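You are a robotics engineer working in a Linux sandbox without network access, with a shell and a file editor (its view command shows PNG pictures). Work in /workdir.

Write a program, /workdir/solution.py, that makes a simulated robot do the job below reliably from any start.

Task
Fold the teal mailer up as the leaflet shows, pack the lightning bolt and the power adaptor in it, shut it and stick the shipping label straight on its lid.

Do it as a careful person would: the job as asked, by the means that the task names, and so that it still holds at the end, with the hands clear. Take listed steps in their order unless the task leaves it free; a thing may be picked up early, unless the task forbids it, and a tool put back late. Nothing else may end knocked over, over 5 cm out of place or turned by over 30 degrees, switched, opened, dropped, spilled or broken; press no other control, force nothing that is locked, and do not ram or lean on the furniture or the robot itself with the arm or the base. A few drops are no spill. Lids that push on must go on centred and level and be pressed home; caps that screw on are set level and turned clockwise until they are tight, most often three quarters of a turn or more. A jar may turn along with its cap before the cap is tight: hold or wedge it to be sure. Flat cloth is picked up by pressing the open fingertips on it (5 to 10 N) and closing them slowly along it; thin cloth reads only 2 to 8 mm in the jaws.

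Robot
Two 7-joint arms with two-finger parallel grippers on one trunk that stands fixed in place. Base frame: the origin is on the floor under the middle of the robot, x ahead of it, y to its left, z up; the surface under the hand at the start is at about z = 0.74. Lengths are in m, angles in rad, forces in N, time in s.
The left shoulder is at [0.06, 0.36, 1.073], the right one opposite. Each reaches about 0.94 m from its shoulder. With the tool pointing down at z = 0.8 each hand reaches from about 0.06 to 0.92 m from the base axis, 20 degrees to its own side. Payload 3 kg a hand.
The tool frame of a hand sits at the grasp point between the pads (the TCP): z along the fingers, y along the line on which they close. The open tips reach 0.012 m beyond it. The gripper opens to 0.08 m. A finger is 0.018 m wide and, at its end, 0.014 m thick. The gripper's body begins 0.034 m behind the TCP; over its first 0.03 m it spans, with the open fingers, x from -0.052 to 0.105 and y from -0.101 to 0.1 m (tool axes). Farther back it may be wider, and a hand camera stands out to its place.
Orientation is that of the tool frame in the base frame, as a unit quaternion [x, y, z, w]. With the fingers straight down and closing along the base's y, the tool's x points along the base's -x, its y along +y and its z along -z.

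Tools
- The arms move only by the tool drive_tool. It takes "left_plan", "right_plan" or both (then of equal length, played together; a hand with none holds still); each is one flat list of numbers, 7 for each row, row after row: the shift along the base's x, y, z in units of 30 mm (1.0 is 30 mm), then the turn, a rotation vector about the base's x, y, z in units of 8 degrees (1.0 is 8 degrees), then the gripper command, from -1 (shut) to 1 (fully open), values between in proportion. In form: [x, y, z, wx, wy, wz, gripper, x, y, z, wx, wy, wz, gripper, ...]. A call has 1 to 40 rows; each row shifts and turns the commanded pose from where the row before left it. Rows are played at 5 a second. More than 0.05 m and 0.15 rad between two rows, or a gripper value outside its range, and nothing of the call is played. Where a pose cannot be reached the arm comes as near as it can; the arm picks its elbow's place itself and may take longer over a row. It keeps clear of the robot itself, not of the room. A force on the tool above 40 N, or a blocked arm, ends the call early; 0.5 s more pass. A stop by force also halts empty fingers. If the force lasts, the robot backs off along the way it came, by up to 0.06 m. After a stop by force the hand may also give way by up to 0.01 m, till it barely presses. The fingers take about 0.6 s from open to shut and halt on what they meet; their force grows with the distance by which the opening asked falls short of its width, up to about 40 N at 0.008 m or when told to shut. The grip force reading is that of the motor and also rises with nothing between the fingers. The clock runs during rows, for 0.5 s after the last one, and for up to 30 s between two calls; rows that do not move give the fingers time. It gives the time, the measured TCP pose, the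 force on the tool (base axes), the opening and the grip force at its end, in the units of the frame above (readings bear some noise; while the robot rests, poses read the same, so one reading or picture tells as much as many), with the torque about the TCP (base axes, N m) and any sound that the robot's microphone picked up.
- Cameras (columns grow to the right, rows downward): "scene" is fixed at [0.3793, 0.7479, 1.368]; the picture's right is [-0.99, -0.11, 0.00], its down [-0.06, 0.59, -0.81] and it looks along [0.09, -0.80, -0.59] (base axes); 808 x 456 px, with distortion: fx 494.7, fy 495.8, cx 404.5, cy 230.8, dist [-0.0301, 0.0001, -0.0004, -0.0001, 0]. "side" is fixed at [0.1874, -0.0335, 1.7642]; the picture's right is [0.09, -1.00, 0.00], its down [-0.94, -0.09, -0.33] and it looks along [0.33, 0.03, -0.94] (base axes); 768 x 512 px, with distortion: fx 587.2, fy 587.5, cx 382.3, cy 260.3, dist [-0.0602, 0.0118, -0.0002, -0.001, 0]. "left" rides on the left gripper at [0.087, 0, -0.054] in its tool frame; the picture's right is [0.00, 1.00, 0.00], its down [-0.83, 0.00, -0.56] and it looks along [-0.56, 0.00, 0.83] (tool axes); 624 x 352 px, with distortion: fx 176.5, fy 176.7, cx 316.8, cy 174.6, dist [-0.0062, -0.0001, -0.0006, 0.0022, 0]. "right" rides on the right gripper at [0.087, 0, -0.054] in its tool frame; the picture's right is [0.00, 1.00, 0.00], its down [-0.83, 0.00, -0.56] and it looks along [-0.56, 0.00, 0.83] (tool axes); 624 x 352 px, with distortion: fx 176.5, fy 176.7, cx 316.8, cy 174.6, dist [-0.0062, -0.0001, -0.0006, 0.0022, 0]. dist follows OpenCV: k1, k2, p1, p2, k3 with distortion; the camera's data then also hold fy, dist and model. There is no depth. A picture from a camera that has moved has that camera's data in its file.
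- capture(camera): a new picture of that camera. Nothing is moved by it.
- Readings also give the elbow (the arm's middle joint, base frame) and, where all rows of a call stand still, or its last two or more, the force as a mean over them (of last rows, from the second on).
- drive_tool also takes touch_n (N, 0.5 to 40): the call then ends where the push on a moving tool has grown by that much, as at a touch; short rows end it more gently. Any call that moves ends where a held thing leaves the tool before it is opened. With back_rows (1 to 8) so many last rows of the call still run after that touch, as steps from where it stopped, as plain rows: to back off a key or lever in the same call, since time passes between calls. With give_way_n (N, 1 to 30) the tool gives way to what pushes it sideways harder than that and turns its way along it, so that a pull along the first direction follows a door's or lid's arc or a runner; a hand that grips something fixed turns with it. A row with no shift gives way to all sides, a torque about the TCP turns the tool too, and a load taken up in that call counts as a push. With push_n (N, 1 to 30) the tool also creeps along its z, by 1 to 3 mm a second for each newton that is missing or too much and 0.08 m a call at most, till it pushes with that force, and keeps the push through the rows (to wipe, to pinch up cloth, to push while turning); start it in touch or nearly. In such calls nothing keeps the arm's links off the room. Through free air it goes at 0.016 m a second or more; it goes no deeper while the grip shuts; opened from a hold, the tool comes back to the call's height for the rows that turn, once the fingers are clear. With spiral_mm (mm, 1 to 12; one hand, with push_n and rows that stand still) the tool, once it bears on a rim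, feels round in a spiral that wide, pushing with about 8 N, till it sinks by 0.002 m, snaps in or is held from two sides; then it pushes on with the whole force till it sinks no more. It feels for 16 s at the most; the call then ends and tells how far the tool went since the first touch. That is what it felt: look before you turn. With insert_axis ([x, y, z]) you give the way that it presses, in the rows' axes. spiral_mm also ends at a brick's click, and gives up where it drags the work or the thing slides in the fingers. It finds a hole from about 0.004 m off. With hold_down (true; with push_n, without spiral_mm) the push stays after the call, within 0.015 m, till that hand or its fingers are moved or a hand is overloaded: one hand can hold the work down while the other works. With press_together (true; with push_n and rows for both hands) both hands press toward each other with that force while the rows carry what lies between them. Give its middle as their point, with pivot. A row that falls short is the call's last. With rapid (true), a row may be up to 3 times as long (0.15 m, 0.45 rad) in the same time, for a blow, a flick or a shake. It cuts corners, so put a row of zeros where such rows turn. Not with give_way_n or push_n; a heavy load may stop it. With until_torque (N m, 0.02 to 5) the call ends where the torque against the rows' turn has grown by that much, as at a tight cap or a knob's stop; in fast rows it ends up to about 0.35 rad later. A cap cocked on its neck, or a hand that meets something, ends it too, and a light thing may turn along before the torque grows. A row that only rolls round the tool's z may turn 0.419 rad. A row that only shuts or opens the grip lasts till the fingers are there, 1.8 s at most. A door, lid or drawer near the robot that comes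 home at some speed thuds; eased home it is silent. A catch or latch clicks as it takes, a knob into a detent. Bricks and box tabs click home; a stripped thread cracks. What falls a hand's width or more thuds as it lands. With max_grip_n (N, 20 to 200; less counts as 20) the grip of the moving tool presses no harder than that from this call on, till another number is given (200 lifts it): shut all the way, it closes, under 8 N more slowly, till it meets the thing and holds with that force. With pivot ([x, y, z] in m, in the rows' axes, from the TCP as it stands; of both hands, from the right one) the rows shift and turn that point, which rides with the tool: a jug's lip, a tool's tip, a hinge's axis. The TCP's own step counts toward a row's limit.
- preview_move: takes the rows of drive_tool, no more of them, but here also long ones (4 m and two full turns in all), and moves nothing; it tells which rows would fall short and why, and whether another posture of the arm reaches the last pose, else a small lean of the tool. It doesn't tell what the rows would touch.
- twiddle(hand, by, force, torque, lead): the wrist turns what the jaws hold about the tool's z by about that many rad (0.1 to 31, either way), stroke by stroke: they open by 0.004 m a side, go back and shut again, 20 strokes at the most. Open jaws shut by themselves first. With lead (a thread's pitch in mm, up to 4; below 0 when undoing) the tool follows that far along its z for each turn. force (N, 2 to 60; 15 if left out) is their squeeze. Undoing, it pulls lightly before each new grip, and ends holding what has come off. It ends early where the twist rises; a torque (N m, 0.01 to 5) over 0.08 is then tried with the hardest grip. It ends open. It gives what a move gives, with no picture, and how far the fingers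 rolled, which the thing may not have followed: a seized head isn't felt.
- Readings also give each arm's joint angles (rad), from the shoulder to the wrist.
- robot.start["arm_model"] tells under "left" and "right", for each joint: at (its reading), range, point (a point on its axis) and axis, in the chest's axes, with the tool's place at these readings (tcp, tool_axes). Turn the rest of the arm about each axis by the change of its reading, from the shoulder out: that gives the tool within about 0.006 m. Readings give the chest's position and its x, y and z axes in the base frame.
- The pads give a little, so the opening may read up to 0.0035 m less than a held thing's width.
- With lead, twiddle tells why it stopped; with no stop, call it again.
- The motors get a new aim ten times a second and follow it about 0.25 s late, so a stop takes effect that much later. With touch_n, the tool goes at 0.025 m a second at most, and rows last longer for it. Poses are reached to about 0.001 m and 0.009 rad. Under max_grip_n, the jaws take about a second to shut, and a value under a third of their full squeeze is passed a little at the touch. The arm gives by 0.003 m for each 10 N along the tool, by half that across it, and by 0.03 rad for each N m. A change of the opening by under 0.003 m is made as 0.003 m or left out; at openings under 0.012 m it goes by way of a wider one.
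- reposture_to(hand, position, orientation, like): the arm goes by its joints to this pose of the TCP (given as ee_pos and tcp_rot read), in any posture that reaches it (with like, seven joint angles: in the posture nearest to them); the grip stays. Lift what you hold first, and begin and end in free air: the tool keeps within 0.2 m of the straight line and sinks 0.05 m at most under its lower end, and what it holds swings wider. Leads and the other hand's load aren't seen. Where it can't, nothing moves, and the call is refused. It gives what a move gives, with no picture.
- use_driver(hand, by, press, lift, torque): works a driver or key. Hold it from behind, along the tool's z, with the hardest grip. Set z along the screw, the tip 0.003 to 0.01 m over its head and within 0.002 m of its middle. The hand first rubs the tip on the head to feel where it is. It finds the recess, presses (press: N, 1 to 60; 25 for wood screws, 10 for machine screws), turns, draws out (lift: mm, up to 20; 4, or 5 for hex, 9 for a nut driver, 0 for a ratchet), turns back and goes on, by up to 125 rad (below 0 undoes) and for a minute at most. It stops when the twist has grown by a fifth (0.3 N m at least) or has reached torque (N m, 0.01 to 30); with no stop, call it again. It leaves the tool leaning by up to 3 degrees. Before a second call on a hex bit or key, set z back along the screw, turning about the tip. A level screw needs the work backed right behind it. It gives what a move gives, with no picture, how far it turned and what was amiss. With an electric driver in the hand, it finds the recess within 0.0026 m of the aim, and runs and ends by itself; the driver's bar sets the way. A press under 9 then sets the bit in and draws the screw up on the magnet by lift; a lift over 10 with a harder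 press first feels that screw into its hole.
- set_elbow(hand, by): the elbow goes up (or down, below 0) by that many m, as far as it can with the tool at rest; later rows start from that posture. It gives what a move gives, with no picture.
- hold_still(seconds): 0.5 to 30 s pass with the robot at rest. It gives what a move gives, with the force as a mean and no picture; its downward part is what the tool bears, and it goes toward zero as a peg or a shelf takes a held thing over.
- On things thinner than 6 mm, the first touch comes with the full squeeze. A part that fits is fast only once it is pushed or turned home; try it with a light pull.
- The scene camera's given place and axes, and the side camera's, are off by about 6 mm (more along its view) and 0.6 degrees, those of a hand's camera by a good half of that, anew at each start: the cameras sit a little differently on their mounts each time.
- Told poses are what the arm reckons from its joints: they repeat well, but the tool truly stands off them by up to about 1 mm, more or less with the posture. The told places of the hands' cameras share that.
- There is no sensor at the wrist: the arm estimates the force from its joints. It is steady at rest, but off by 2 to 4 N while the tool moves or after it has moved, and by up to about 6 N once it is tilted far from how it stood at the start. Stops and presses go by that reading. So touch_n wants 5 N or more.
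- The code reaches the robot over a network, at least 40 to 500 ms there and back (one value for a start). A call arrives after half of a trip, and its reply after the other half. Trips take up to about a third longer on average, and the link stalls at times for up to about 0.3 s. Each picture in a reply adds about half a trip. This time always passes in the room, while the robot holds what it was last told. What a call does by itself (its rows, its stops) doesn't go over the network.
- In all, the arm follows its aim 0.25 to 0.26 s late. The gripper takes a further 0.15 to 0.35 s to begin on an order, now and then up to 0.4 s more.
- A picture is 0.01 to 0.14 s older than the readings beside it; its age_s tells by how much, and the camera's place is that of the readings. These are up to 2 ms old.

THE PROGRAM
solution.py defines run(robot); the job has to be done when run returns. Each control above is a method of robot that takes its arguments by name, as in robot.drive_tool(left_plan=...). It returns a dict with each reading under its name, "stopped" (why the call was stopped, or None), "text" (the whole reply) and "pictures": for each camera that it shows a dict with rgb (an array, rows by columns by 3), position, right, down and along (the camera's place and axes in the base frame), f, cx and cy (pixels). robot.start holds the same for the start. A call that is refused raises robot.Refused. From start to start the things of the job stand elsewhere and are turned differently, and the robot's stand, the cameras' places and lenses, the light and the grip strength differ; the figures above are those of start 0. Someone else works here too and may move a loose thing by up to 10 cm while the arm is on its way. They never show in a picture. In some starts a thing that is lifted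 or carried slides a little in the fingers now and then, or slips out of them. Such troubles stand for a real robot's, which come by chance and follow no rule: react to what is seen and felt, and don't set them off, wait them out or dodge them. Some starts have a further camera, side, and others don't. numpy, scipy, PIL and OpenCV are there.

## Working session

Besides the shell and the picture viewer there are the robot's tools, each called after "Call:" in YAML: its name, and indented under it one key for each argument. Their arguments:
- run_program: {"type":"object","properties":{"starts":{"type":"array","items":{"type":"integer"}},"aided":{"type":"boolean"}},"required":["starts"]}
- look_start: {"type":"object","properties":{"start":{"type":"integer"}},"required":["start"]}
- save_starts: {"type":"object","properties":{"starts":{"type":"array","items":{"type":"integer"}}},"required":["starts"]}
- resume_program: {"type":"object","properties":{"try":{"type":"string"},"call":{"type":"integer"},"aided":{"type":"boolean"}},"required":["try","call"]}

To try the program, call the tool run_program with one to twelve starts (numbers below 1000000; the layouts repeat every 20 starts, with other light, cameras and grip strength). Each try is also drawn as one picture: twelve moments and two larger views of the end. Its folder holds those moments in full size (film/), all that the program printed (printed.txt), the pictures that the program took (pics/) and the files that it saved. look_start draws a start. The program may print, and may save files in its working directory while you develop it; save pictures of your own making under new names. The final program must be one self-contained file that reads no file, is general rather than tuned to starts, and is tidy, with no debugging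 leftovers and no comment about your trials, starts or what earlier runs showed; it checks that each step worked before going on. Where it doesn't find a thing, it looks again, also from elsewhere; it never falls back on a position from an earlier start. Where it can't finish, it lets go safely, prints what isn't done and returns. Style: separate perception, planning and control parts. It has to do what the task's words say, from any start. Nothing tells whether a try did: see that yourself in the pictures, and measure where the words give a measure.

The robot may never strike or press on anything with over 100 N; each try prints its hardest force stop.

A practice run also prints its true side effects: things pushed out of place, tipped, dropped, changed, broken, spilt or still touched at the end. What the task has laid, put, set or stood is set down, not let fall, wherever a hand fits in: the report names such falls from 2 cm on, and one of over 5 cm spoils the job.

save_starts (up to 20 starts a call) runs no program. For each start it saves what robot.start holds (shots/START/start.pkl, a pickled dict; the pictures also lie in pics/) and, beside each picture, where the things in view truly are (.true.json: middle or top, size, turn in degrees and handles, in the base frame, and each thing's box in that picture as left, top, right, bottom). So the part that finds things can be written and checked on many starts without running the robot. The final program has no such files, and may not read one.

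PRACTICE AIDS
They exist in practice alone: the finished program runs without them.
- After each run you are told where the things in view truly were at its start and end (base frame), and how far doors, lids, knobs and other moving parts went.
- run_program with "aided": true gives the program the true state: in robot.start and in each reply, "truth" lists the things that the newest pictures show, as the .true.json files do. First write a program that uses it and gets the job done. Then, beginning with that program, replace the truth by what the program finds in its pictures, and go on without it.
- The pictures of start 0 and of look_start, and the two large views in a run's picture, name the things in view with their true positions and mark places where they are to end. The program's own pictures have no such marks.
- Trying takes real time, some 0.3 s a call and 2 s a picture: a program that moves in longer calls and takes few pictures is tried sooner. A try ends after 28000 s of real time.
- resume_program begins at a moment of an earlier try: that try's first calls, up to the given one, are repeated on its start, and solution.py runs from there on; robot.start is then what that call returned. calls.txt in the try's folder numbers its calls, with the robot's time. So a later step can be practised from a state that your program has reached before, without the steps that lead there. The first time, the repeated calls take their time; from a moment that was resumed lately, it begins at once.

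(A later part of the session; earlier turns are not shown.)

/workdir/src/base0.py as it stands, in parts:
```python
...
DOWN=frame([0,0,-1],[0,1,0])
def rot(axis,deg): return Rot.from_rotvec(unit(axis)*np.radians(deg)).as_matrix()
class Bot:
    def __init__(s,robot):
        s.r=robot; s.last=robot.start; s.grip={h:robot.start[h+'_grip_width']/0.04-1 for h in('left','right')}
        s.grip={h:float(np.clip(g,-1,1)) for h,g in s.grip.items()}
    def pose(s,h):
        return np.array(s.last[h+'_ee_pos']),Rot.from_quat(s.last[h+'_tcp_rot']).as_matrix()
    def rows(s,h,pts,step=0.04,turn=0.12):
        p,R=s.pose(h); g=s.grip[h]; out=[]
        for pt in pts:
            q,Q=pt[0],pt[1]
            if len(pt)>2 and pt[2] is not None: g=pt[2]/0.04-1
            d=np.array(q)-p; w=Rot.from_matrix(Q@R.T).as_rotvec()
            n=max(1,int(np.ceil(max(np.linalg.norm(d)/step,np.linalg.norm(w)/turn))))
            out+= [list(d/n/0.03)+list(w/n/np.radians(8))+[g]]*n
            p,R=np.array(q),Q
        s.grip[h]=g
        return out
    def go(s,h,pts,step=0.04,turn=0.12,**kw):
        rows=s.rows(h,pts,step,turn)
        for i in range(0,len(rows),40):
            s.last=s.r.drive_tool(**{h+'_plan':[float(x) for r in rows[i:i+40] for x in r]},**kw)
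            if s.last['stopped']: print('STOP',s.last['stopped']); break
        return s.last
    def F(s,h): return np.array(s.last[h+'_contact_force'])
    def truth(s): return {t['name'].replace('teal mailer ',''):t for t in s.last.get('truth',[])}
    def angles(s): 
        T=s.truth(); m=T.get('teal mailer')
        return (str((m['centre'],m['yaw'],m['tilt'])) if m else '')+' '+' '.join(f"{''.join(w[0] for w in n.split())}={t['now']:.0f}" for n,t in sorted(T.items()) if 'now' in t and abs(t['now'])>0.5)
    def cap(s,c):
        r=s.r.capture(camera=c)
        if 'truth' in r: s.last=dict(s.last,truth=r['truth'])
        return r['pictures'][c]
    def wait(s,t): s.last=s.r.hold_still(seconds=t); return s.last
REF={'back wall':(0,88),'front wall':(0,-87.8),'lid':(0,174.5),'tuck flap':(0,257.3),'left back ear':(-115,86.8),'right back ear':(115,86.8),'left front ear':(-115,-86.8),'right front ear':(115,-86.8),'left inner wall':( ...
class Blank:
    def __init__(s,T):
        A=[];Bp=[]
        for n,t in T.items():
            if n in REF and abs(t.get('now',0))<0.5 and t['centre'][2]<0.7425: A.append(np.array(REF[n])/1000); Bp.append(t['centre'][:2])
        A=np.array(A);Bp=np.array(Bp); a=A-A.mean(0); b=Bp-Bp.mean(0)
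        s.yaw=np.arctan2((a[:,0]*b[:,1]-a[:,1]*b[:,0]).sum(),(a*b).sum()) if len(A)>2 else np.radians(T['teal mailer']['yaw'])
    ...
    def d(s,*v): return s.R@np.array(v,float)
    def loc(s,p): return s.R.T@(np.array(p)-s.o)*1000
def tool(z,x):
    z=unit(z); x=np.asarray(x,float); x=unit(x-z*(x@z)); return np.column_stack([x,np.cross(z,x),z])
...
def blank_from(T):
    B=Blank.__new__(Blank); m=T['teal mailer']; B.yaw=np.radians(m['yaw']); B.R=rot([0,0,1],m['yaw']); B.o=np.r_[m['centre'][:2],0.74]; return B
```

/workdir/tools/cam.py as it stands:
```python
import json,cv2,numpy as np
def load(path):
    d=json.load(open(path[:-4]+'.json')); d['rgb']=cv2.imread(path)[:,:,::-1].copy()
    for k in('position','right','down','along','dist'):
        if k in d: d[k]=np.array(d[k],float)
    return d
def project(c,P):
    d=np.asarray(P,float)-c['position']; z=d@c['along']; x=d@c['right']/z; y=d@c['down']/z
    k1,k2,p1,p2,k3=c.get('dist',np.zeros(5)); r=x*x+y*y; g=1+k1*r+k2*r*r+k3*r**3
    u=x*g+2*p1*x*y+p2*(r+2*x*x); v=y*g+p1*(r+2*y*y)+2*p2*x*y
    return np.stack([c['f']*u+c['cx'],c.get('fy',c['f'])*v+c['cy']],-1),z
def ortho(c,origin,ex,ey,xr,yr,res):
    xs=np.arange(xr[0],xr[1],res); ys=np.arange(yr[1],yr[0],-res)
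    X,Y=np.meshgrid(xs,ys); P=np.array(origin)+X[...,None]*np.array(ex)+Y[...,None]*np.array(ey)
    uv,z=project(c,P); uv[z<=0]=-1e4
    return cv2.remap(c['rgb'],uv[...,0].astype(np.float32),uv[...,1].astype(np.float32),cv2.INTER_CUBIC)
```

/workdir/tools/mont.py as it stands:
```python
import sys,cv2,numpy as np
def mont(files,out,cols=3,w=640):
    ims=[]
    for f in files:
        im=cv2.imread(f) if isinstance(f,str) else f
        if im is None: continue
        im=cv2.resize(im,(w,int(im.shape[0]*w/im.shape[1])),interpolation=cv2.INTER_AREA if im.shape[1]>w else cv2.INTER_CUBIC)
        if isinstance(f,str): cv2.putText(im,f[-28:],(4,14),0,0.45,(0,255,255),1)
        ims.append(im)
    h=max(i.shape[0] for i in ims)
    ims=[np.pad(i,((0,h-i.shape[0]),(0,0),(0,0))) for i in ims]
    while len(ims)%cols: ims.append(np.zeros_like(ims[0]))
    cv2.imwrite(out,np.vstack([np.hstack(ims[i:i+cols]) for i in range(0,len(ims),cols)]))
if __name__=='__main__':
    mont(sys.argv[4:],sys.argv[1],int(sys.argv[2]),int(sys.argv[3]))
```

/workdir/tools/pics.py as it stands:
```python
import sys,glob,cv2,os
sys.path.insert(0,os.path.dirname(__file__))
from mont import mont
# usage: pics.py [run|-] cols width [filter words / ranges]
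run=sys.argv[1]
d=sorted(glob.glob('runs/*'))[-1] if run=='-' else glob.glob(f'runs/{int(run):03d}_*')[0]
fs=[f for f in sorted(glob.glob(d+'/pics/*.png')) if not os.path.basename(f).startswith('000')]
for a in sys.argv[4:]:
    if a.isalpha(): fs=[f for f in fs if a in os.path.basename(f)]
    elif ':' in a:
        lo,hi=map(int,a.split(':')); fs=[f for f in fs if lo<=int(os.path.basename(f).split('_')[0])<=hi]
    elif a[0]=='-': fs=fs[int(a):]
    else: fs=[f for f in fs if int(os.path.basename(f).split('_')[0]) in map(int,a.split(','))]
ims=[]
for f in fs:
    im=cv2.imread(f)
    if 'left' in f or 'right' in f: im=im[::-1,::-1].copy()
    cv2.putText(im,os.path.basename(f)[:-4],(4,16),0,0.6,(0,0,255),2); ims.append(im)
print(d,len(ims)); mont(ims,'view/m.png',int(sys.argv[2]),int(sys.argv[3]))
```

Call:
run_program:
  starts: [6]
  aided: true

```text
start 6: the program ran to its end; ended at 69 s after 44 calls; force stops 4, the hardest at 51 N; side effects: none; picture: runs/007_start6/film.png
truly, at the start (base frame, m): teal mailer middle [0.457, -0.013, 0.741], turned -78.0 degrees; lightning bolt middle [0.744, 0.174, 0.748], turned 7.0 degrees; teal mailer inside top [0.461, -0.013, 0.743], turned -78.0 degrees; power adaptor middle [0.574, 0.371, 0.751], turned 39.0 degrees; shipping label middle [0.643, -0.276, 0.815], turned -94.0 degrees; teal mailer left back ear middle [0.519, 0.117, 0.741], turned to 0.0 degrees (shut 90.0, open 0.0); teal mailer left lid wing middle [0.607, 0.125, 0.741], turned to 0.0 degrees (shut 90.0, open 0.0); teal mailer left inner wall middle [0.418, 0.177, 0.741], turned to 0.0 degrees (shut 90.0, open 0.0); teal mailer left wall top middle [0.425, 0.143, 0.741], turned to 0.0 degrees (shut 90.0, open 0.0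); teal mailer left outer wall middle [0.432, 0.109, 0.741], turned to -0.0 degrees (shut 90.0, open 0.0); teal mailer back wall middle [0.543, 0.004, 0.741], turned to -0.0 degrees (shut 90.0, open 0.0); teal mailer lid middle [0.628, 0.022, 0.741], turned to -0.0 degrees (shut 90.0, open 0.0); teal mailer left front ear middle [0.349, 0.082, 0.741], turned to -0.0 degrees (shut 90.0, open 0.0); label feeder middle [0.681, -0.279, 0.777], turned -94.0 degrees; teal mailer right back ear middle [0.565, -0.109, 0.741], turned to 0.0 degrees (shut 90.0, open 0.0); teal mailer tuck flap middle [0.709, 0.038, 0.741], turned to -0.0 degrees (shut 90.0, open 0.0)
truly, at the end (base frame, m): teal mailer middle [0.457, -0.013, 0.742], turned -79.0 degrees; lightning bolt middle [0.744, 0.174, 0.748], turned 7.0 degrees; teal mailer inside top [0.461, -0.012, 0.743], turned -79.0 degrees; power adaptor middle [0.574, 0.371, 0.751], turned 39.0 degrees; shipping label middle [0.643, -0.276, 0.815], turned -94.0 degrees; teal mailer right outer wall middle [0.481, -0.136, 0.742], turned to 0.0 degrees (shut 90.0, open 0.0); teal mailer right back ear middle [0.565, -0.109, 0.742], turned to 0.0 degrees (shut 90.0, open 0.0); teal mailer right wall top middle [0.488, -0.17, 0.742], turned to -0.0 degrees (shut 90.0, open 0.0); teal mailer right inner wall middle [0.495, -0.204, 0.742], turned to -0.0 degrees (shut 90.0, open 0.0); teal mailer left inner wall middle [0.42, 0.177, 0.742], turned to -0.0 degrees (shut 90.0, open 0.0); teal mailer back wall middle [0.544, 0.004, 0.741], turned to 0.0 degrees (shut 90.0, open 0.0); teal mailer right front ear middle [0.394, -0.143, 0.742], turned to 0.5 degrees (shut 90.0, open 0.0); teal mailer left wall top middle [0.426, 0.144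, 0.742], turned to -0.0 degrees (shut 90.0, open 0.0); teal mailer left back ear middle [0.52, 0.116, 0.742], turned to 0.0 degrees (shut 90.0, open 0.0); teal mailer front wall middle [0.371, -0.03, 0.742], turned to -0.0 degrees (shut 90.0, open 0.0); teal mailer right lid wing middle [0.649, -0.083, 0.742], turned to 0.0 degrees (shut 90.0, open 0.0)
truly, parts that move: teal mailer left back ear turns from 90 (shut) to 0 (open) degrees: 0 at the start, 0 to 0 on the way, 0 at the end; teal mailer left lid wing turns from 90 (shut) to 0 (open) degrees: 0 at the start, 0 to 0 on the way, 0 at the end; teal mailer left inner wall turns from 90 (shut) to 0 (open) degrees: 0 at the start, 0 to 0 on the way, -0 at the end; teal mailer left wall top turns from 90 (shut) to 0 (open) degrees: 0 at the start, 0 to 0 on the way, -0 at the end; teal mailer left outer wall turns from 90 (shut) to 0 (open) degrees: -0 at the start, -0 to 0.1 on the way, 0 at the end; teal mailer back wall turns from 90 (shut) to 0 (open) degrees: -0 at the start, -0 to 0.1 on the way, 0 at the end; teal mailer lid turns from 90 (shut) to 0 (open) degrees: -0 at the start, -0 to -0 on the way, 0 at the end; teal mailer left front ear turns from 90 (shut) to 0 (open) degrees: -0 at the start, -0 to -0 on the way, 0 at the end
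   [ 0.563 , -0.002 , -0.8265],
       [-0.8265, -0.0038, -0.5629]])) (array([ 0.5   , -0.1004,  0.9002]), array([[-1.   ,  0.006, -0.   ],
       [ 0.006,  1.   , -0.006],
       [-0.   , -0.006, -1.   ]]))
(array([ 0.5001, -0.0991,  0.9004]), array([[ 0.0028, -1.    , -0.    ],
       [-1.    , -0.0028,  0.0028],
       [-0.0028, -0.    , -1.    ]]))
(array([ 0.4999, -0.1006,  0.8994]), array([[ 1.   ,  0.004, -0.002],
       [ 0.004, -1.   , -0.008],
       [-0.002,  0.008, -1.   ]]))
(array([ 0.501 , -0.1004,  0.8999]), array([[ 0.0071,  1.    , -0.0014],
       [ 1.    , -0.0071,  0.0042],
       [ 0.0042, -0.0014, -1.    ]]))
end-end [0.4995 0.2497 0.901 ] left hand would fall short: row 27, 28, 29, 30, 31, 32, 33, 34, 35, 36, 37, 38, 39, 40 (row 27: the arm would meet the other arm; short by 0.01 m and 0.0 rad; no clear posture reaches the last pose from here)
end-back [0.4993 0.2503 0.9007] left hand would fall short: row 27, 28, 29, 30, 31, 32, 33, 34, 35, 36, 37, 38, 39, 40 (row 27: the arm would meet the other arm; short by 0.01 m and 0.0 rad; no clear posture reaches the last pose from here)
back-back [0.4998 0.2501 0.9008] left hand would fall short: row 27, 28, 29, 30, 31, 32, 33, 34, 35, 36, 37, 38, 39, 40 (row 27: the arm would meet the other arm; short by 0.01 m and 0.0 rad; no clear posture reaches the last pose from here)
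back35-back [0.4997 0.2498 0.9002] left hand would fall short: row 36, 37, 38, 39, 40 (row 36: the arm would meet the other arm; short by 0.005 m and 0.0 rad; no clear posture reaches the last pose from here; it does with the tool turned by [-0.524, 0.0, 0.0] rad about the base axes)
clock: 69.2
left_ee_pos: [0.4997, 0.2498, 0.9002]
left_tcp_rot: [0.674, 0.674, -0.214, 0.212]
left_contact_force: [-1.4, -0.6, -0.5]
left_moment: [-0.11, -0.25, 0.11]
left_grip_width: 0.08
left_grip_force: 0.0
left_joint angles: [-1.491, 0.902, 1.41, 2.573, -0.559, 0.546, -1.192]
left_elbow: [0.1621, 0.6089, 1.2581]
right_ee_pos: [0.5003, -0.0992, 0.8998]
right_tcp_rot: [0.708, -0.706, 0.001, -0.001]
right_contact_force: [-0.2, 0.1, -1.3]
right_moment: [-0.02, 0.04, 0.25]
right_grip_width: 0.0796
right_grip_force: 0.1
right_joint angles: [0.356, 0.168, 0.178, 2.358, -0.054, 0.618, -0.998]
right_elbow: [0.1788, -0.3, 1.371]
left joints allow a turn about the tool's z of: [2.793, -4.189]
chest position: [0.0001, -0.0003, 1.0731]
chest axes: [[1.0, 0.0, 0.0001], [0.0, 1.0, 0.0002], [-0.0001, -0.0002, 1.0]]
stops so far: 4, the hardest at 51 N
```

```bash
cd /workdir; head -30 $(ls -d runs/* | tail -1)/printed.txt | cut -c1-250;python3 tools/pics.py - 2 936 left
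```

```text
[ 0.4569 -0.0133  0.74  ] -78.45255488463648
[ 0.4963 -0.0051  0.7551] [-5.5  3.  12. ]
STOP stopped in row 2 (left hand): the force on the tool passed its limit at 40 N (the readings are from after the stop); the commanded pose is now the measured one
dragged [327.9 -73.7 260.2] [ 1.1  0.4 -0.3] [-1.   0.3 -0.1] ([0.456, -0.013, 0.741], -79.0, 0) 
[ 0.4563 -0.0134  0.74  ] -78.56754626248502
[0.4409 0.0652 0.7573] [-5.3  2.2 20.3]
15 [  74.4 -111.7   15.5] [ 0.7 -1.2  1.4] [-4.9  1.8 20. ] ([0.457, -0.013, 0.741], -79.0, 0) 
5 [  74.4 -111.7   15.4] [-5.3 -5.5 29.7] [-3.6  1.7 19.2] ([0.457, -0.013, 0.741], -79.0, 0) 
STOP stopped in row 3 (right hand): the force on the tool passed its limit at 51 N (the readings are from after the stop); the commanded pose is now the measured one
-5 [  75.3 -111.    15.6] [-0.4 -1.4  0.6] [-1.1  1.5  1.5] ([0.457, -0.013, 0.741], -79.0, 0) 
STOP stopped in row 5 (right hand): the force on the tool passed its limit at 50 N (the readings are from after the stop); the commanded pose is now the measured one
-15 [  75.2 -111.5   15.4] [-0.9 -0.8  1.9] [-0.3 -0.1 -1.6] ([0.457, -0.013, 0.742], -79.0, 0) 
STOP stopped in row 5 (right hand): the force on the tool passed its limit at 48 N (the readings are from after the stop); the commanded pose is now the measured one
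-25 [  75.4 -111.7   15.4] [-1.1 -1.2  3.5] [-0.4 -0.1 -1.3] ([0.457, -0.013, 0.742], -79.0, 0) 
rel [  74.8 -111.5   29.6] [-0.2 -0.8 -1.2] [-0.4  0.2 -1.5] ([0.457, -0.013, 0.742], -79.0, 0) 
(array([0.4995, 0.1205, 1.0001]), array([[-0.002 ,  1.    , -0.0038],
       [ 0.563 , -0.002 , -0.8265],
       [-0.8265, -0.0038, -0.5629]])) (array([ 0.5   , -0.1004,  0.9002]), array([[-1.   ,  0.006, -0.   ],
       [ 0.006,  1.   , -0.006],
       [-0.   , -0.006, -1.   ]]))
(array([ 0.5001, -0.0991,  0.9004]), array([[ 0.0028, -1.    , -0.    ],
       [-1.    , -0.0028,  0.0028],
       [-0.0028, -0.    , -1.    ]]))
(array([ 0.4999, -0.1006,  0.8994]), array([[ 1.   ,  0.004, -0.002],
       [ 0.004, -1.   , -0.008],
       [-0.002,  0.008, -1.   ]]))
(array([ 0.501 , -0.1004,  0.8999]), array([[ 0.0071,  1.    , -0.0014],
       [ 1.    , -0.0071,  0.0042],
       [ 0.0042, -0.0014, -1.    ]]))
end-end [0.4995 0.2497 0.901 ] left hand would fall short: row 27, 28, 29, 30, 31, 32, 33, 34, 35, 36, 37, 38, 39, 40 (row 27: the arm would meet the other arm; short by 0.01 m and 0.0 rad; no clear posture reaches the last pose from here)
runs/007_start6 5
```

View /workdir/view/m.png

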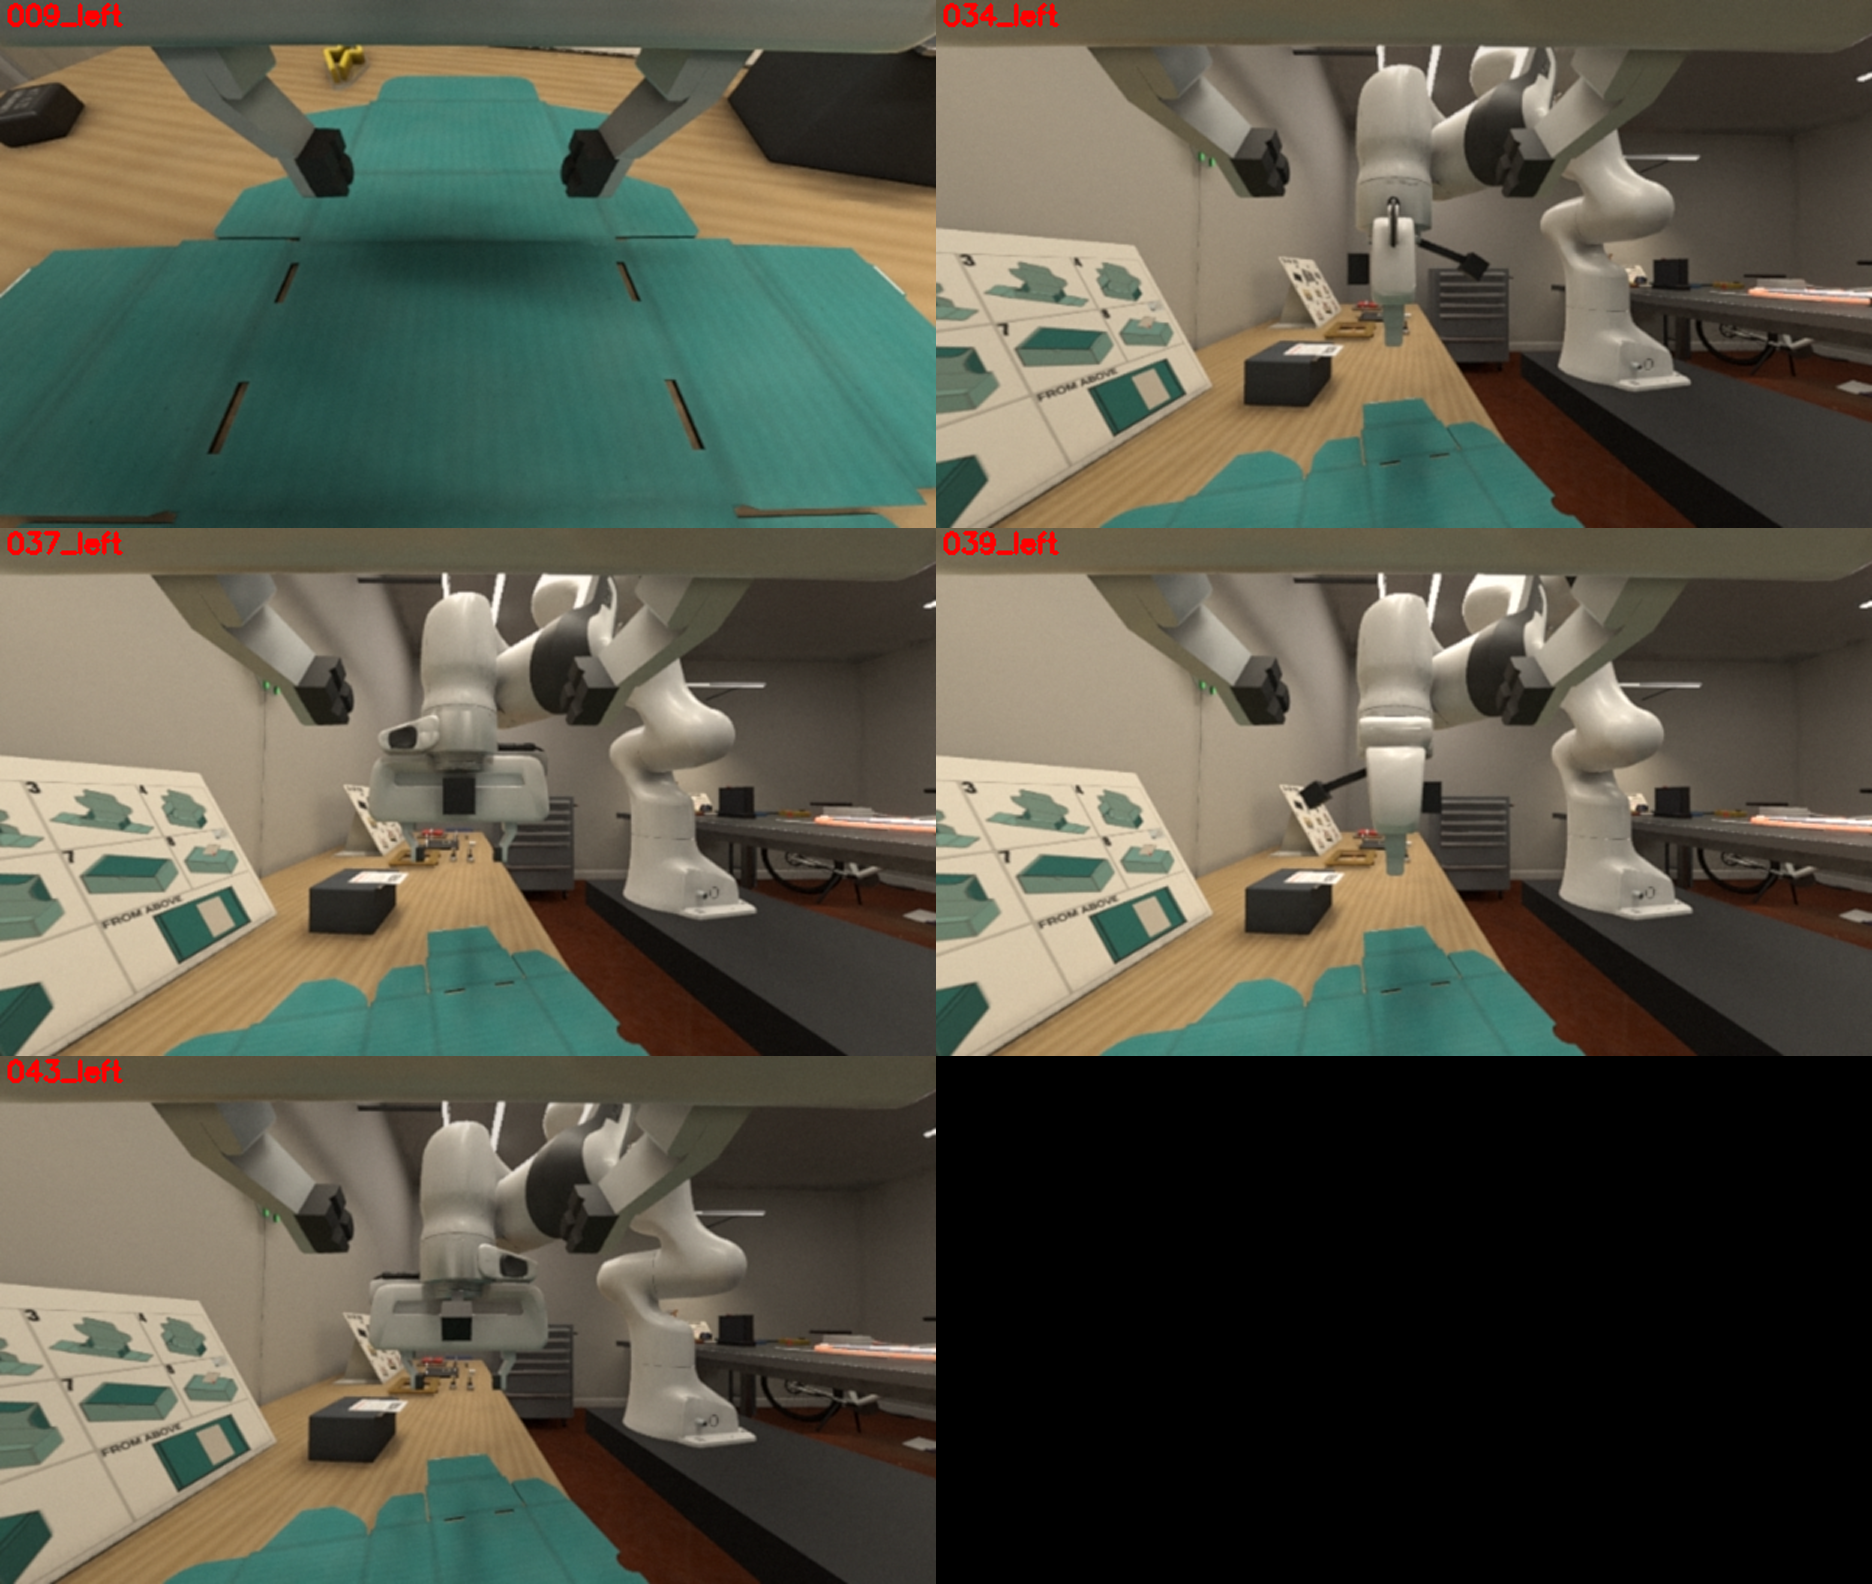

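```bash
cd /workdir; python3 -c "
import sys; sys.path.insert(0,'tools')
from cam import *
from mont import mont
res=0.0005
ims=[]
for i,yy in ((34,-0.1),(39,-0.1),(37,-0.1),(43,-0.1)):
    c=load(f'runs/007_start6/pics/{i:03d}_left.png'); print(c['position'])
    im=ortho(c,[0.5,yy,0.9],[-1,0,0],[0,0,1],(-0.13,0.13),(-0.03,0.33),res)[:,:,::-1].copy()
    for x in range(-120,121,20):
        u=int((x/1000+0.13)/res); cv2.putText(im,str(x),(u-12,12),0,0.33,(0,255,255),1)
        for y in range(-20,330,20): cv2.circle(im,(u,int((0.33-y/1000)/res)),1,(0,0,255),-1)
    for y in range(-20,330,20): cv2.putText(im,str(y),(2,int((0.33-y/1000)/res)+3),0,0.35,(0,255,255),1)
    ims.append(im)
cv2.imwrite('view/m.png',np.hstack(ims))
"
```

```text
[0.5003 0.212  0.9587]
[0.4999 0.2121 0.9584]
[0.4999 0.2121 0.9584]
[0.4999 0.2125 0.9583]
```

View /workdir/view/m.png

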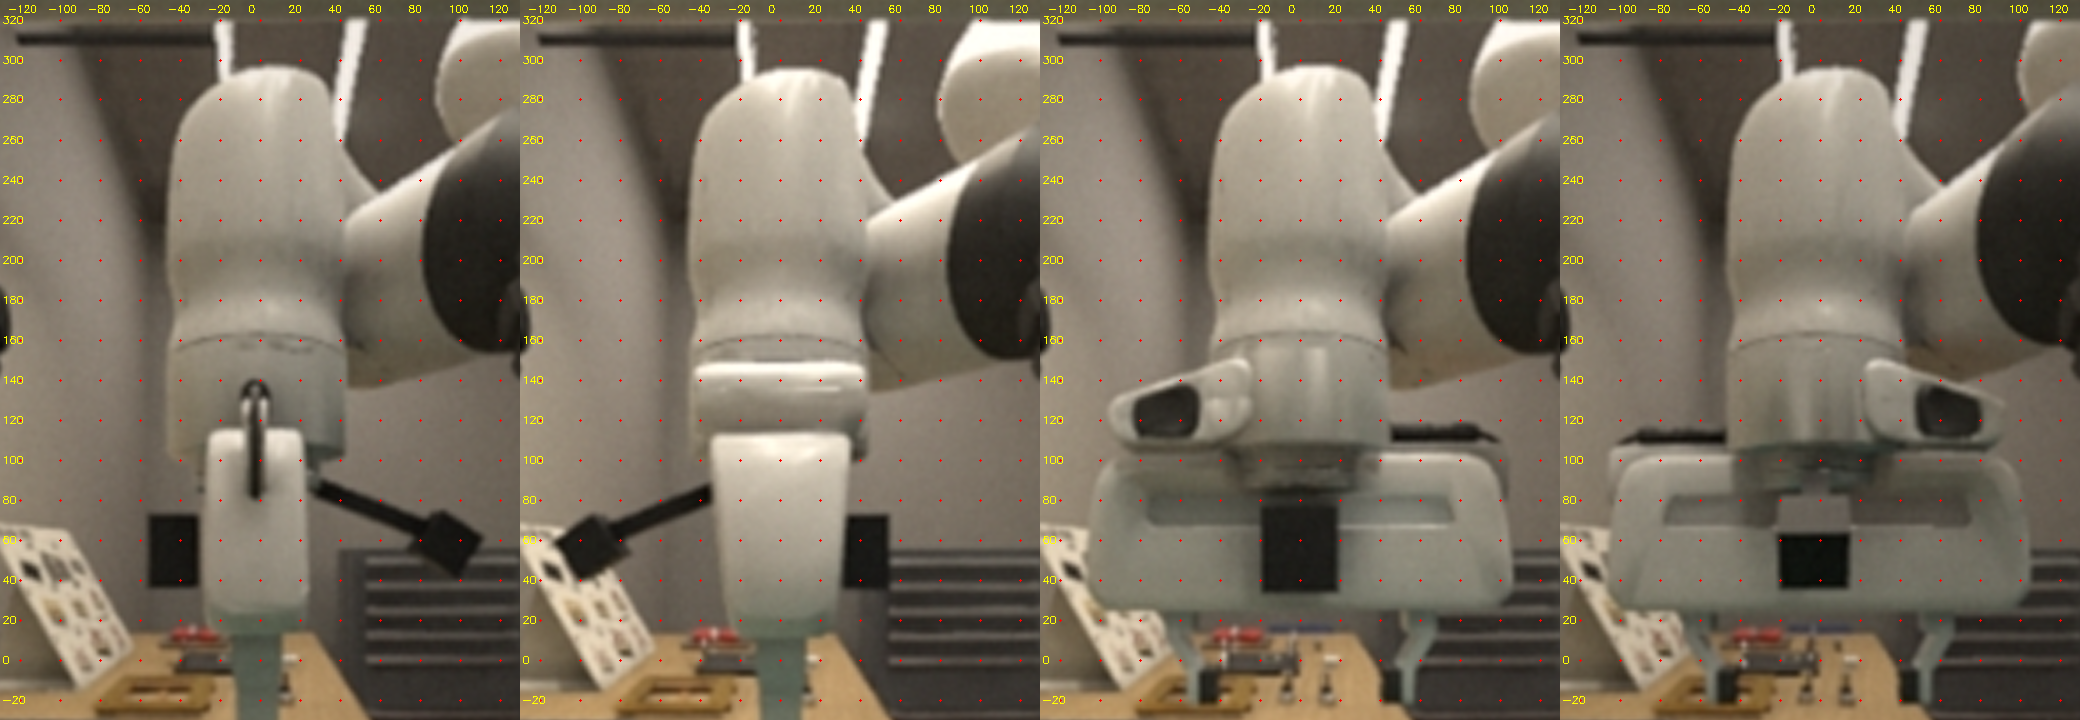

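```bash
cd /workdir; cat > src/e7.py <<'E'
def run(robot):
    b=Bot(robot); b.cap('side'); B=Blank(b.truth()); print(B.o,np.degrees(B.yaw))
    h='left'
    def rep(n): 
        p,Q=b.pose(h); print(n,(p*1000).round(1),Q[:,2].round(3),b.F(h),b.last[h+'_moment'],b.angles(),'t',b.last['clock'])
    def rows(n,d=(0,0,0),w=(0,0,0),**kw):
        b.last=robot.drive_tool(**{h+'_plan':(list(np.array(d)/30)+list(np.array(w)/8)+[b.grip[h]])*n},**kw)
        if b.last['stopped']: print('STOP',b.last['stopped'][:90])
    b.go('right',[([0.45,-0.35,1.0],DOWN,0)])
    RL=tool([0,0,-1],B.d(0,-1,0))
    b.go(h,[(B.p(0,40,150),RL,0.08),(B.p(0,40,17),RL,0.08)]); rep('above')
    rows(8,(0,0,-0.5)); rep('pressed 4')
    rows(2); rep('zero'); rows(2); rep('zero')
    rows(10,(-1,0,0)); rep('drag 1')
    rows(8,(2,0,0)); rep('drag 2')
    rows(5,(-4,0,0)); rep('drag 4')
    rows(5,w=(0,0,-1)); rep('turn 1')
    rows(4,w=(0,0,3)); rep('turn 3')
    rows(3,w=(0,0,-6)); rep('turn 6')
    rows(2,(0,0,5)); rep('up')
    b.go(h,[(b.pose(h)[0]-[0,0,0.005],b.pose(h)[1],0.08)])
    rows(3,push_n=8); rep('push8')
    rows(8,(2,0,0),push_n=8); rep('pdrag 2')
    rows(8,(-4,0,0),push_n=8); rep('pdrag 4')
    rows(4,(-8,0,0),push_n=8); rep('pdrag 8')
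    rows(2,(0,0,5)); rep('up')
    b.cap('left'); B=Blank(b.truth()); print(B.o,np.degrees(B.yaw))
    RL=rot(B.d(0,1,0),-20)@tool([0,0,-1],B.d(-1,0,0))
    b.go('left',[(B.p(-70,0,60),RL,0.08),(B.p(-70,0,20),RL,0.08)])
    b.go('left',[(B.p(-70,0,20),RL,0.08)]*3,push_n=15,hold_down=True,insert_axis=[0,0,-1]); print(b.pose('left')[0],b.F('left'))
    h='right'
    R=tool([0,0,-1],B.d(0,-1,0))
    b.go(h,[(B.p(75,-112,150),R,0),(B.p(75,-112,20),R,0)]); b.cap('right')
    for z in (12,5,-5,-15,-25):
        b.go(h,[(B.p(75,-112,z),R,0)],step=0.002); b.wait(0.5); rep(z)
        if b.F(h)[2]>12: break
    b.go(h,[(B.p(75,-112,30),R,0)],step=0.01); rep('rel')
E
cat src/base0.py src/e7.py > solution.py
```

```text
(no output)
```

Call:
run_program:
  starts: [6]
  aided: true

```text
start 6: the program ran to its end; ended at 44 s after 29 calls; force stops 1, the hardest at 40 N; side effects: order box is still touched; picture: runs/008_start6/film.png
truly, at the start (base frame, m): teal mailer middle [0.457, -0.013, 0.741], turned -78.0 degrees; lightning bolt middle [0.744, 0.174, 0.748], turned 7.0 degrees; teal mailer inside top [0.461, -0.013, 0.743], turned -78.0 degrees; power adaptor middle [0.574, 0.371, 0.751], turned 39.0 degrees; shipping label middle [0.643, -0.276, 0.815], turned -94.0 degrees; teal mailer left back ear middle [0.519, 0.117, 0.741], turned to 0.0 degrees (shut 90.0, open 0.0); teal mailer left lid wing middle [0.607, 0.125, 0.741], turned to 0.0 degrees (shut 90.0, open 0.0); teal mailer left inner wall middle [0.418, 0.177, 0.741], turned to 0.0 degrees (shut 90.0, open 0.0); teal mailer left wall top middle [0.425, 0.143, 0.741], turned to 0.0 degrees (shut 90.0, open 0.0); teal mailer left outer wall middle [0.432, 0.109, 0.741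], turned to -0.0 degrees (shut 90.0, open 0.0); teal mailer back wall middle [0.543, 0.004, 0.741], turned to -0.0 degrees (shut 90.0, open 0.0); teal mailer lid middle [0.628, 0.022, 0.741], turned to -0.0 degrees (shut 90.0, open 0.0); teal mailer left front ear middle [0.349, 0.082, 0.741], turned to -0.0 degrees (shut 90.0, open 0.0); label feeder middle [0.681, -0.279, 0.777], turned -94.0 degrees; teal mailer right back ear middle [0.565, -0.109, 0.741], turned to 0.0 degrees (shut 90.0, open 0.0); teal mailer tuck flap middle [0.709, 0.038, 0.741], turned to -0.0 degrees (shut 90.0, open 0.0)
truly, at the end (base frame, m): teal mailer middle [0.434, -0.018, 0.742], turned -80.0 degrees; lightning bolt middle [0.744, 0.174, 0.748], turned 7.0 degrees; teal mailer inside top [0.438, -0.017, 0.743], turned -80.0 degrees; power adaptor middle [0.574, 0.371, 0.751], turned 39.0 degrees; shipping label middle [0.643, -0.276, 0.815], turned -94.0 degrees; teal mailer right front ear middle [0.37, -0.146, 0.742], turned to 1.4 degrees (shut 90.0, open 0.0); teal mailer left outer wall middle [0.412, 0.105, 0.742], turned to 0.8 degrees (shut 90.0, open 0.0); teal mailer front wall middle [0.348, -0.033, 0.741], turned to -0.1 degrees (shut 90.0, open 0.0); teal mailer left wall top middle [0.406, 0.14, 0.742], turned to 0.2 degrees (shut 90.0, open 0.0); teal mailer left front ear middle [0.328, 0.08, 0.742], turned to 0.2 degrees (shut 90.0, open 0.0); teal mailer left back ear middle [0.499, 0.111, 0.742], turned to 1.0 degrees (shut 90.0, open 0.0); teal mailer back wall middle [0.521, -0.002, 0.742], turned to 0.0 degrees (shut 90.0, open 0.0); teal mailer left inner wall middle [0.399, 0.173, 0.743], turned to 0.1 degrees (shut 90.0, open 0.0); teal mailer right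 outer wall middle [0.457, -0.141, 0.742], turned to 0.1 degrees (shut 90.0, open 0.0); teal mailer right wall top middle [0.463, -0.175, 0.742], turned to -0.0 degrees (shut 90.0, open 0.0); teal mailer right inner wall middle [0.469, -0.209, 0.742], turned to -0.0 degrees (shut 90.0, open 0.0)
truly, parts that move: teal mailer left back ear turns from 90 (shut) to 0 (open) degrees: 0 at the start, 0 to 1 on the way, 1 at the end; teal mailer left lid wing turns from 90 (shut) to 0 (open) degrees: 0 at the start, 0 to 0 on the way, 0 at the end; teal mailer left inner wall turns from 90 (shut) to 0 (open) degrees: 0 at the start, 0 to 0.1 on the way, 0.1 at the end; teal mailer left wall top turns from 90 (shut) to 0 (open) degrees: 0 at the start, 0 to 0.2 on the way, 0.2 at the end; teal mailer left outer wall turns from 90 (shut) to 0 (open) degrees: -0 at the start, -0 to 1.4 on the way, 0.8 at the end; teal mailer back wall turns from 90 (shut) to 0 (open) degrees: -0 at the start, -0 to 0.1 on the way, 0 at the end; teal mailer lid turns from 90 (shut) to 0 (open) degrees: -0 at the start, -0 to -0 on the way, 0 at the end; teal mailer left front ear turns from 90 (shut) to 0 (open) degrees: -0 at the start, -0 to 0.2 on the way, 0.2 at the end
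] [-2.9  0.5  4.7] [0.28, -0.08, 0.07] ([0.457, -0.013, 0.741], -78.0, 0)  t 7.2
zero [496.3  -5.6 755.2] [ 0.002  0.    -1.   ] [-2.9  0.6  4.8] [0.27, -0.1, 0.09] ([0.457, -0.013, 0.741], -78.0, 0)  t 8.2
zero [496.3  -5.7 755.2] [ 0.002  0.    -1.   ] [-2.9  0.7  4.7] [0.27, -0.09, 0.07] ([0.457, -0.013, 0.741], -78.0, 0)  t 9.2
drag 1 [486.5  -6.2 755. ] [ 0.002  0.    -1.   ] [3.2 0.9 5.2] [0.08, 0.12, -0.11] ([0.453, -0.014, 0.741], -78.0, 0)  t 11.8
drag 2 [501.6  -5.6 755.3] [ 0.  0. -1.] [-5.1 -0.2  6.8] [0.05, -0.31, -0.08] ([0.459, -0.014, 0.741], -78.0, 0)  t 14.0
drag 4 [483.   -5.  755.5] [ 0.002  0.    -1.   ] [ 2.9 -0.4  5.6] [0.38, 0.18, 0.0] ([0.453, -0.015, 0.741], -79.0, 0)  t 15.6
turn 1 [481.7  -5.8 754.9] [ 0.  0. -1.] [-2.   0.7  5.7] [0.04, -0.03, 0.15] ([0.453, -0.015, 0.741], -79.0, 0)  t 17.2
turn 3 [482.1  -5.7 754.9] [ 0.  0. -1.] [-0.8 -0.4  5.9] [0.1, -0.08, -0.15] ([0.453, -0.015, 0.741], -78.0, 0)  t 18.7
turn 6 [482.6  -5.9 755.1] [ 0.  0. -1.] [ 0.6 -0.9  5.4] [0.1, -0.02, -0.09] ([0.452, -0.015, 0.741], -80.0, 0)  t 19.9
up [481.8  -5.5 762.1] [ 0.  0. -1.] [-1.1  0.  -2.3] [-0.01, -0.1, -0.07] ([0.452, -0.015, 0.741], -80.0, 0)  t 20.9
push8 [482.4  -5.5 755.2] [ 0.002  0.    -1.   ] [-4.5  2.7 10.2] [0.11, -0.11, 0.02] ([0.452, -0.015, 0.741], -80.0, 0)  t 22.9
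pdrag 2 [497.4  -5.7 755.2] [ 0.  0. -1.] [-6.5 -0.2  9.6] [0.13, -0.1, 0.06] ([0.46, -0.015, 0.741], -80.0, 0)  t 25.1
pdrag 4 [468.3  -5.1 755.2] [ 0.004  0.    -1.   ] [4.  2.3 6.5] [0.09, 0.08, -0.14] ([0.447, -0.016, 0.741], -80.0, 0)  t 27.4
pdrag 8 [435.7  -5.6 755.1] [ 0.004  0.    -1.   ] [3.6 0.4 6.6] [0.09, -0.07, -0.02] ([0.434, -0.017, 0.741], -80.0, 0)  t 28.8
up [433.9  -5.3 761.6] [ 0.  0. -1.] [-0.9  0.2 -1.6] [0.01, -0.12, 0.04] ([0.434, -0.017, 0.741], -80.0, 0)  t 29.8
[ 0.4341 -0.0174  0.74  ] -79.70438462489429
STOP stopped in row 2 (left hand): the force on the tool passed its limit at 40 N (the readings are from after the stop); the commanded pose is now the measured one
[0.4213 0.0512 0.7575] [-0.4 -1.2  0.1]
12 [ 338.1 -111.2  754.7] [ 0.01   0.001 -1.   ] [-1.2 -1.7  7. ] [0.03, -0.05, 0.13] ([0.434, -0.017, 0.742], -80.0, 0) fw=-2 t 40.3
5 [ 337.8 -111.4  753.1] [ 0.006  0.003 -1.   ] [-3.1 -4.9 28.9] [-0.07, -0.23, 0.15] ([0.434, -0.017, 0.746], -80.0, 2) fw=-11 lbe=1 low=1 rfe=3 t 43.0
rel [ 336.5 -111.8  759.3] [-0.006 -0.003 -1.   ] [-0.2  0.3 -0.8] [0.06, -0.01, -0.01] ([0.434, -0.018, 0.742], -80.0, 0) lbe=1 low=1 rfe=1 t 44.0
```

```bash
cd /workdir; python3 - <<'E'
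s=open('src/base0.py').read()
a=s.index('class Bot:'); b=s.index('    def F(s,h)')
new='''class Bot:
    def __init__(s,robot):
        s.r=robot; s.last=robot.start
        s.grip={h:float(np.clip(robot.start[h+'_grip_width']/0.04-1,-1,1)) for h in('left','right')}
        for h in s.grip:
            if s.grip[h]<-0.7: s.grip[h]=-1.0
        s.cmd={h:s.pose(h) for h in s.grip}
    def pose(s,h):
        return np.array(s.last[h+'_ee_pos']),Rot.from_quat(s.last[h+'_tcp_rot']).as_matrix()
    def rows(s,h,pts,step=0.04,turn=0.12):
        p,R=s.cmd[h]; g=s.grip[h]; out=[]
        for pt in pts:
            q,Q=pt[0],pt[1]
            if len(pt)>2 and pt[2] is not None: g=pt[2]/0.04-1
            d=np.array(q)-p; w=Rot.from_matrix(Q@R.T).as_rotvec()
            n=max(1,int(np.ceil(max(np.linalg.norm(d)/step,np.linalg.norm(w)/turn)-1e-6)))
            out+= [list(d/n/0.03)+list(w/n/np.radians(8))+[g]]*n
            p,R=np.array(q),Q
        s.grip[h]=g; s.cmd[h]=(p,R)
        return out
    def go(s,h,pts,step=0.04,turn=0.12,**kw):
        return s.play({h:s.rows(h,pts,step,turn)},**kw)
    def go2(s,L,Rr,step=0.04,turn=0.12,**kw):
        P={'left':s.rows('left',L,step,turn),'right':s.rows('right',Rr,step,turn)}
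        n=max(map(len,P.values()))
        for h in P: P[h]+=[[0]*6+[s.grip[h]]]*(n-len(P[h]))
        return s.play(P,**kw)
    def play(s,P,**kw):
        n=max(map(len,P.values()))
        for i in range(0,n,40):
            s.last=s.r.drive_tool(**{h+'_plan':[float(x) for r in rows[i:i+40] for x in r] for h,rows in P.items()},**kw)
            extra=[l for l in s.last['text'].split('\\n') if not l.startswith(('clock','left_','right_','chest','left joints','right joints','stops so'))]
            if extra and not ('touch_n' in kw and 'as much as was asked' in extra[0]): print('  !!',[e[:230] for e in extra])
            if s.last['stopped']:
                for h in P: s.cmd[h]=s.pose(h)
                break
        for h in P:
            if 'push_n' in kw: s.cmd[h]=s.pose(h)
            e=np.linalg.norm(s.pose(h)[0]-s.cmd[h][0]); a=np.linalg.norm(Rot.from_matrix(s.pose(h)[1]@s.cmd[h][1].T).as_rotvec())
            if e>0.008 or a>0.04: print('  !! off',h,round(e,4),round(a,3),s.last[h+'_joint angles'])
        return s.last
    def shift(s,h,d,w=None,**kw):
        p,R=s.cmd[h]; return s.go(h,[(p+np.array(d)/1000,R,w)],**kw)
'''
open('src/base0.py','w').write(s[:a]+new+s[b:])
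E
cat > src/e8.py <<'E'
def run(robot):
    b=Bot(robot); h='right'
    b.shift(h,[-20,-100,120]); b.shift('left',[0,0,100])
    b.shift(h,[0,-120,0])
    b.cap('left'); b.cap('right'); B=blank_from(b.truth()); print(B.o,np.degrees(B.yaw),b.angles())
    def rep(n): print(n,B.loc(b.pose(h)[0]).round(1),b.F(h),b.F('left'),b.last['left_grip_width'],b.angles())
    a=b.truth()['front wall']['now']
    R0=tool([0,0,-1],B.d(-1,0,0))
    def wall(a,r,w): 
        return (B.p(-50,-56.3-r*np.cos(np.radians(a)),1.5+r*np.sin(np.radians(a))),rot(B.d(1,0,0),90-a)@R0,w)
    b.go('left',[wall(a,130,0.04),wall(a,50,0.04)]); b.cap('left')
    b.go('left',[wall(a,50,0)]*3); rep('pinched')
    b.go('left',[wall(x,48,0) for x in np.linspace(a,90,5)],step=0.005); rep('upright')
    R=tool([0,0,-1],B.d(1,0,0))
    def ear(a,r=42,z=42,side=1):
        t=np.radians(a); return (B.p(90+r*np.cos(t)+side*15*np.sin(t),-56.3+r*np.sin(t)-side*15*np.cos(t),z),R,0)
    def E(): return b.truth().get('right front ear',{}).get('now')
    b.go(h,[ear(-15,z=150),ear(-15)]); b.cap('right'); rep('at ear')
    b.go(h,[ear(x) for x in range(0,101,20)],step=0.012); rep('ear 100')
    b.go(h,[ear(x) for x in range(80,19,-20)],step=0.012); rep('rel')
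    b.go(h,[ear(20,z=100),ear(90,z=100,side=-1),ear(90,side=-1)]); b.cap('right'); rep('behind')
    for tgt in (20,0,-20,-50,-80):
        b.go(h,[ear(x,side=-1) for x in np.linspace(tgt+40,tgt,4)],step=0.008); rep(tgt)
        if np.linalg.norm(b.F(h))>12: break
        b.go(h,[ear(x,side=-1) for x in np.linspace(tgt+20,max(tgt+60,30),3)],step=0.015); rep('   rel')
    b.shift(h,[0,0,150]); rep('end')
    b.shift('left',[0,0,80],step=0.01); b.cap('scene'); b.cap('side'); rep('lifted'); print(b.truth().get('tuck flap'))
E
cat src/base0.py src/e8.py > solution.py; grep -n . runs/006_start16/calls.txt | tail -22
```

```text
34:34 72.7 s hold_still
35:35 75.2 s drive_tool
36:36 77.3 s hold_still
37:37 79.7 s drive_tool
38:38 82.7 s hold_still
39:39 85.7 s drive_tool
40:40 87.7 s hold_still
41:41 90.1 s drive_tool
42:42 93.1 s hold_still
43:43 96.1 s drive_tool
44:44 98.1 s hold_still
45:45 101.0 s drive_tool
46:46 103.9 s hold_still
47:47 107.1 s drive_tool
48:48 109.1 s hold_still
49:49 110.4 s drive_tool
50:50 113.4 s hold_still
51:51 118.0 s drive_tool
52:52 120.0 s hold_still
53:53 121.2 s drive_tool
54:54 124.2 s hold_still
55:55 135.2 s hold_still
```

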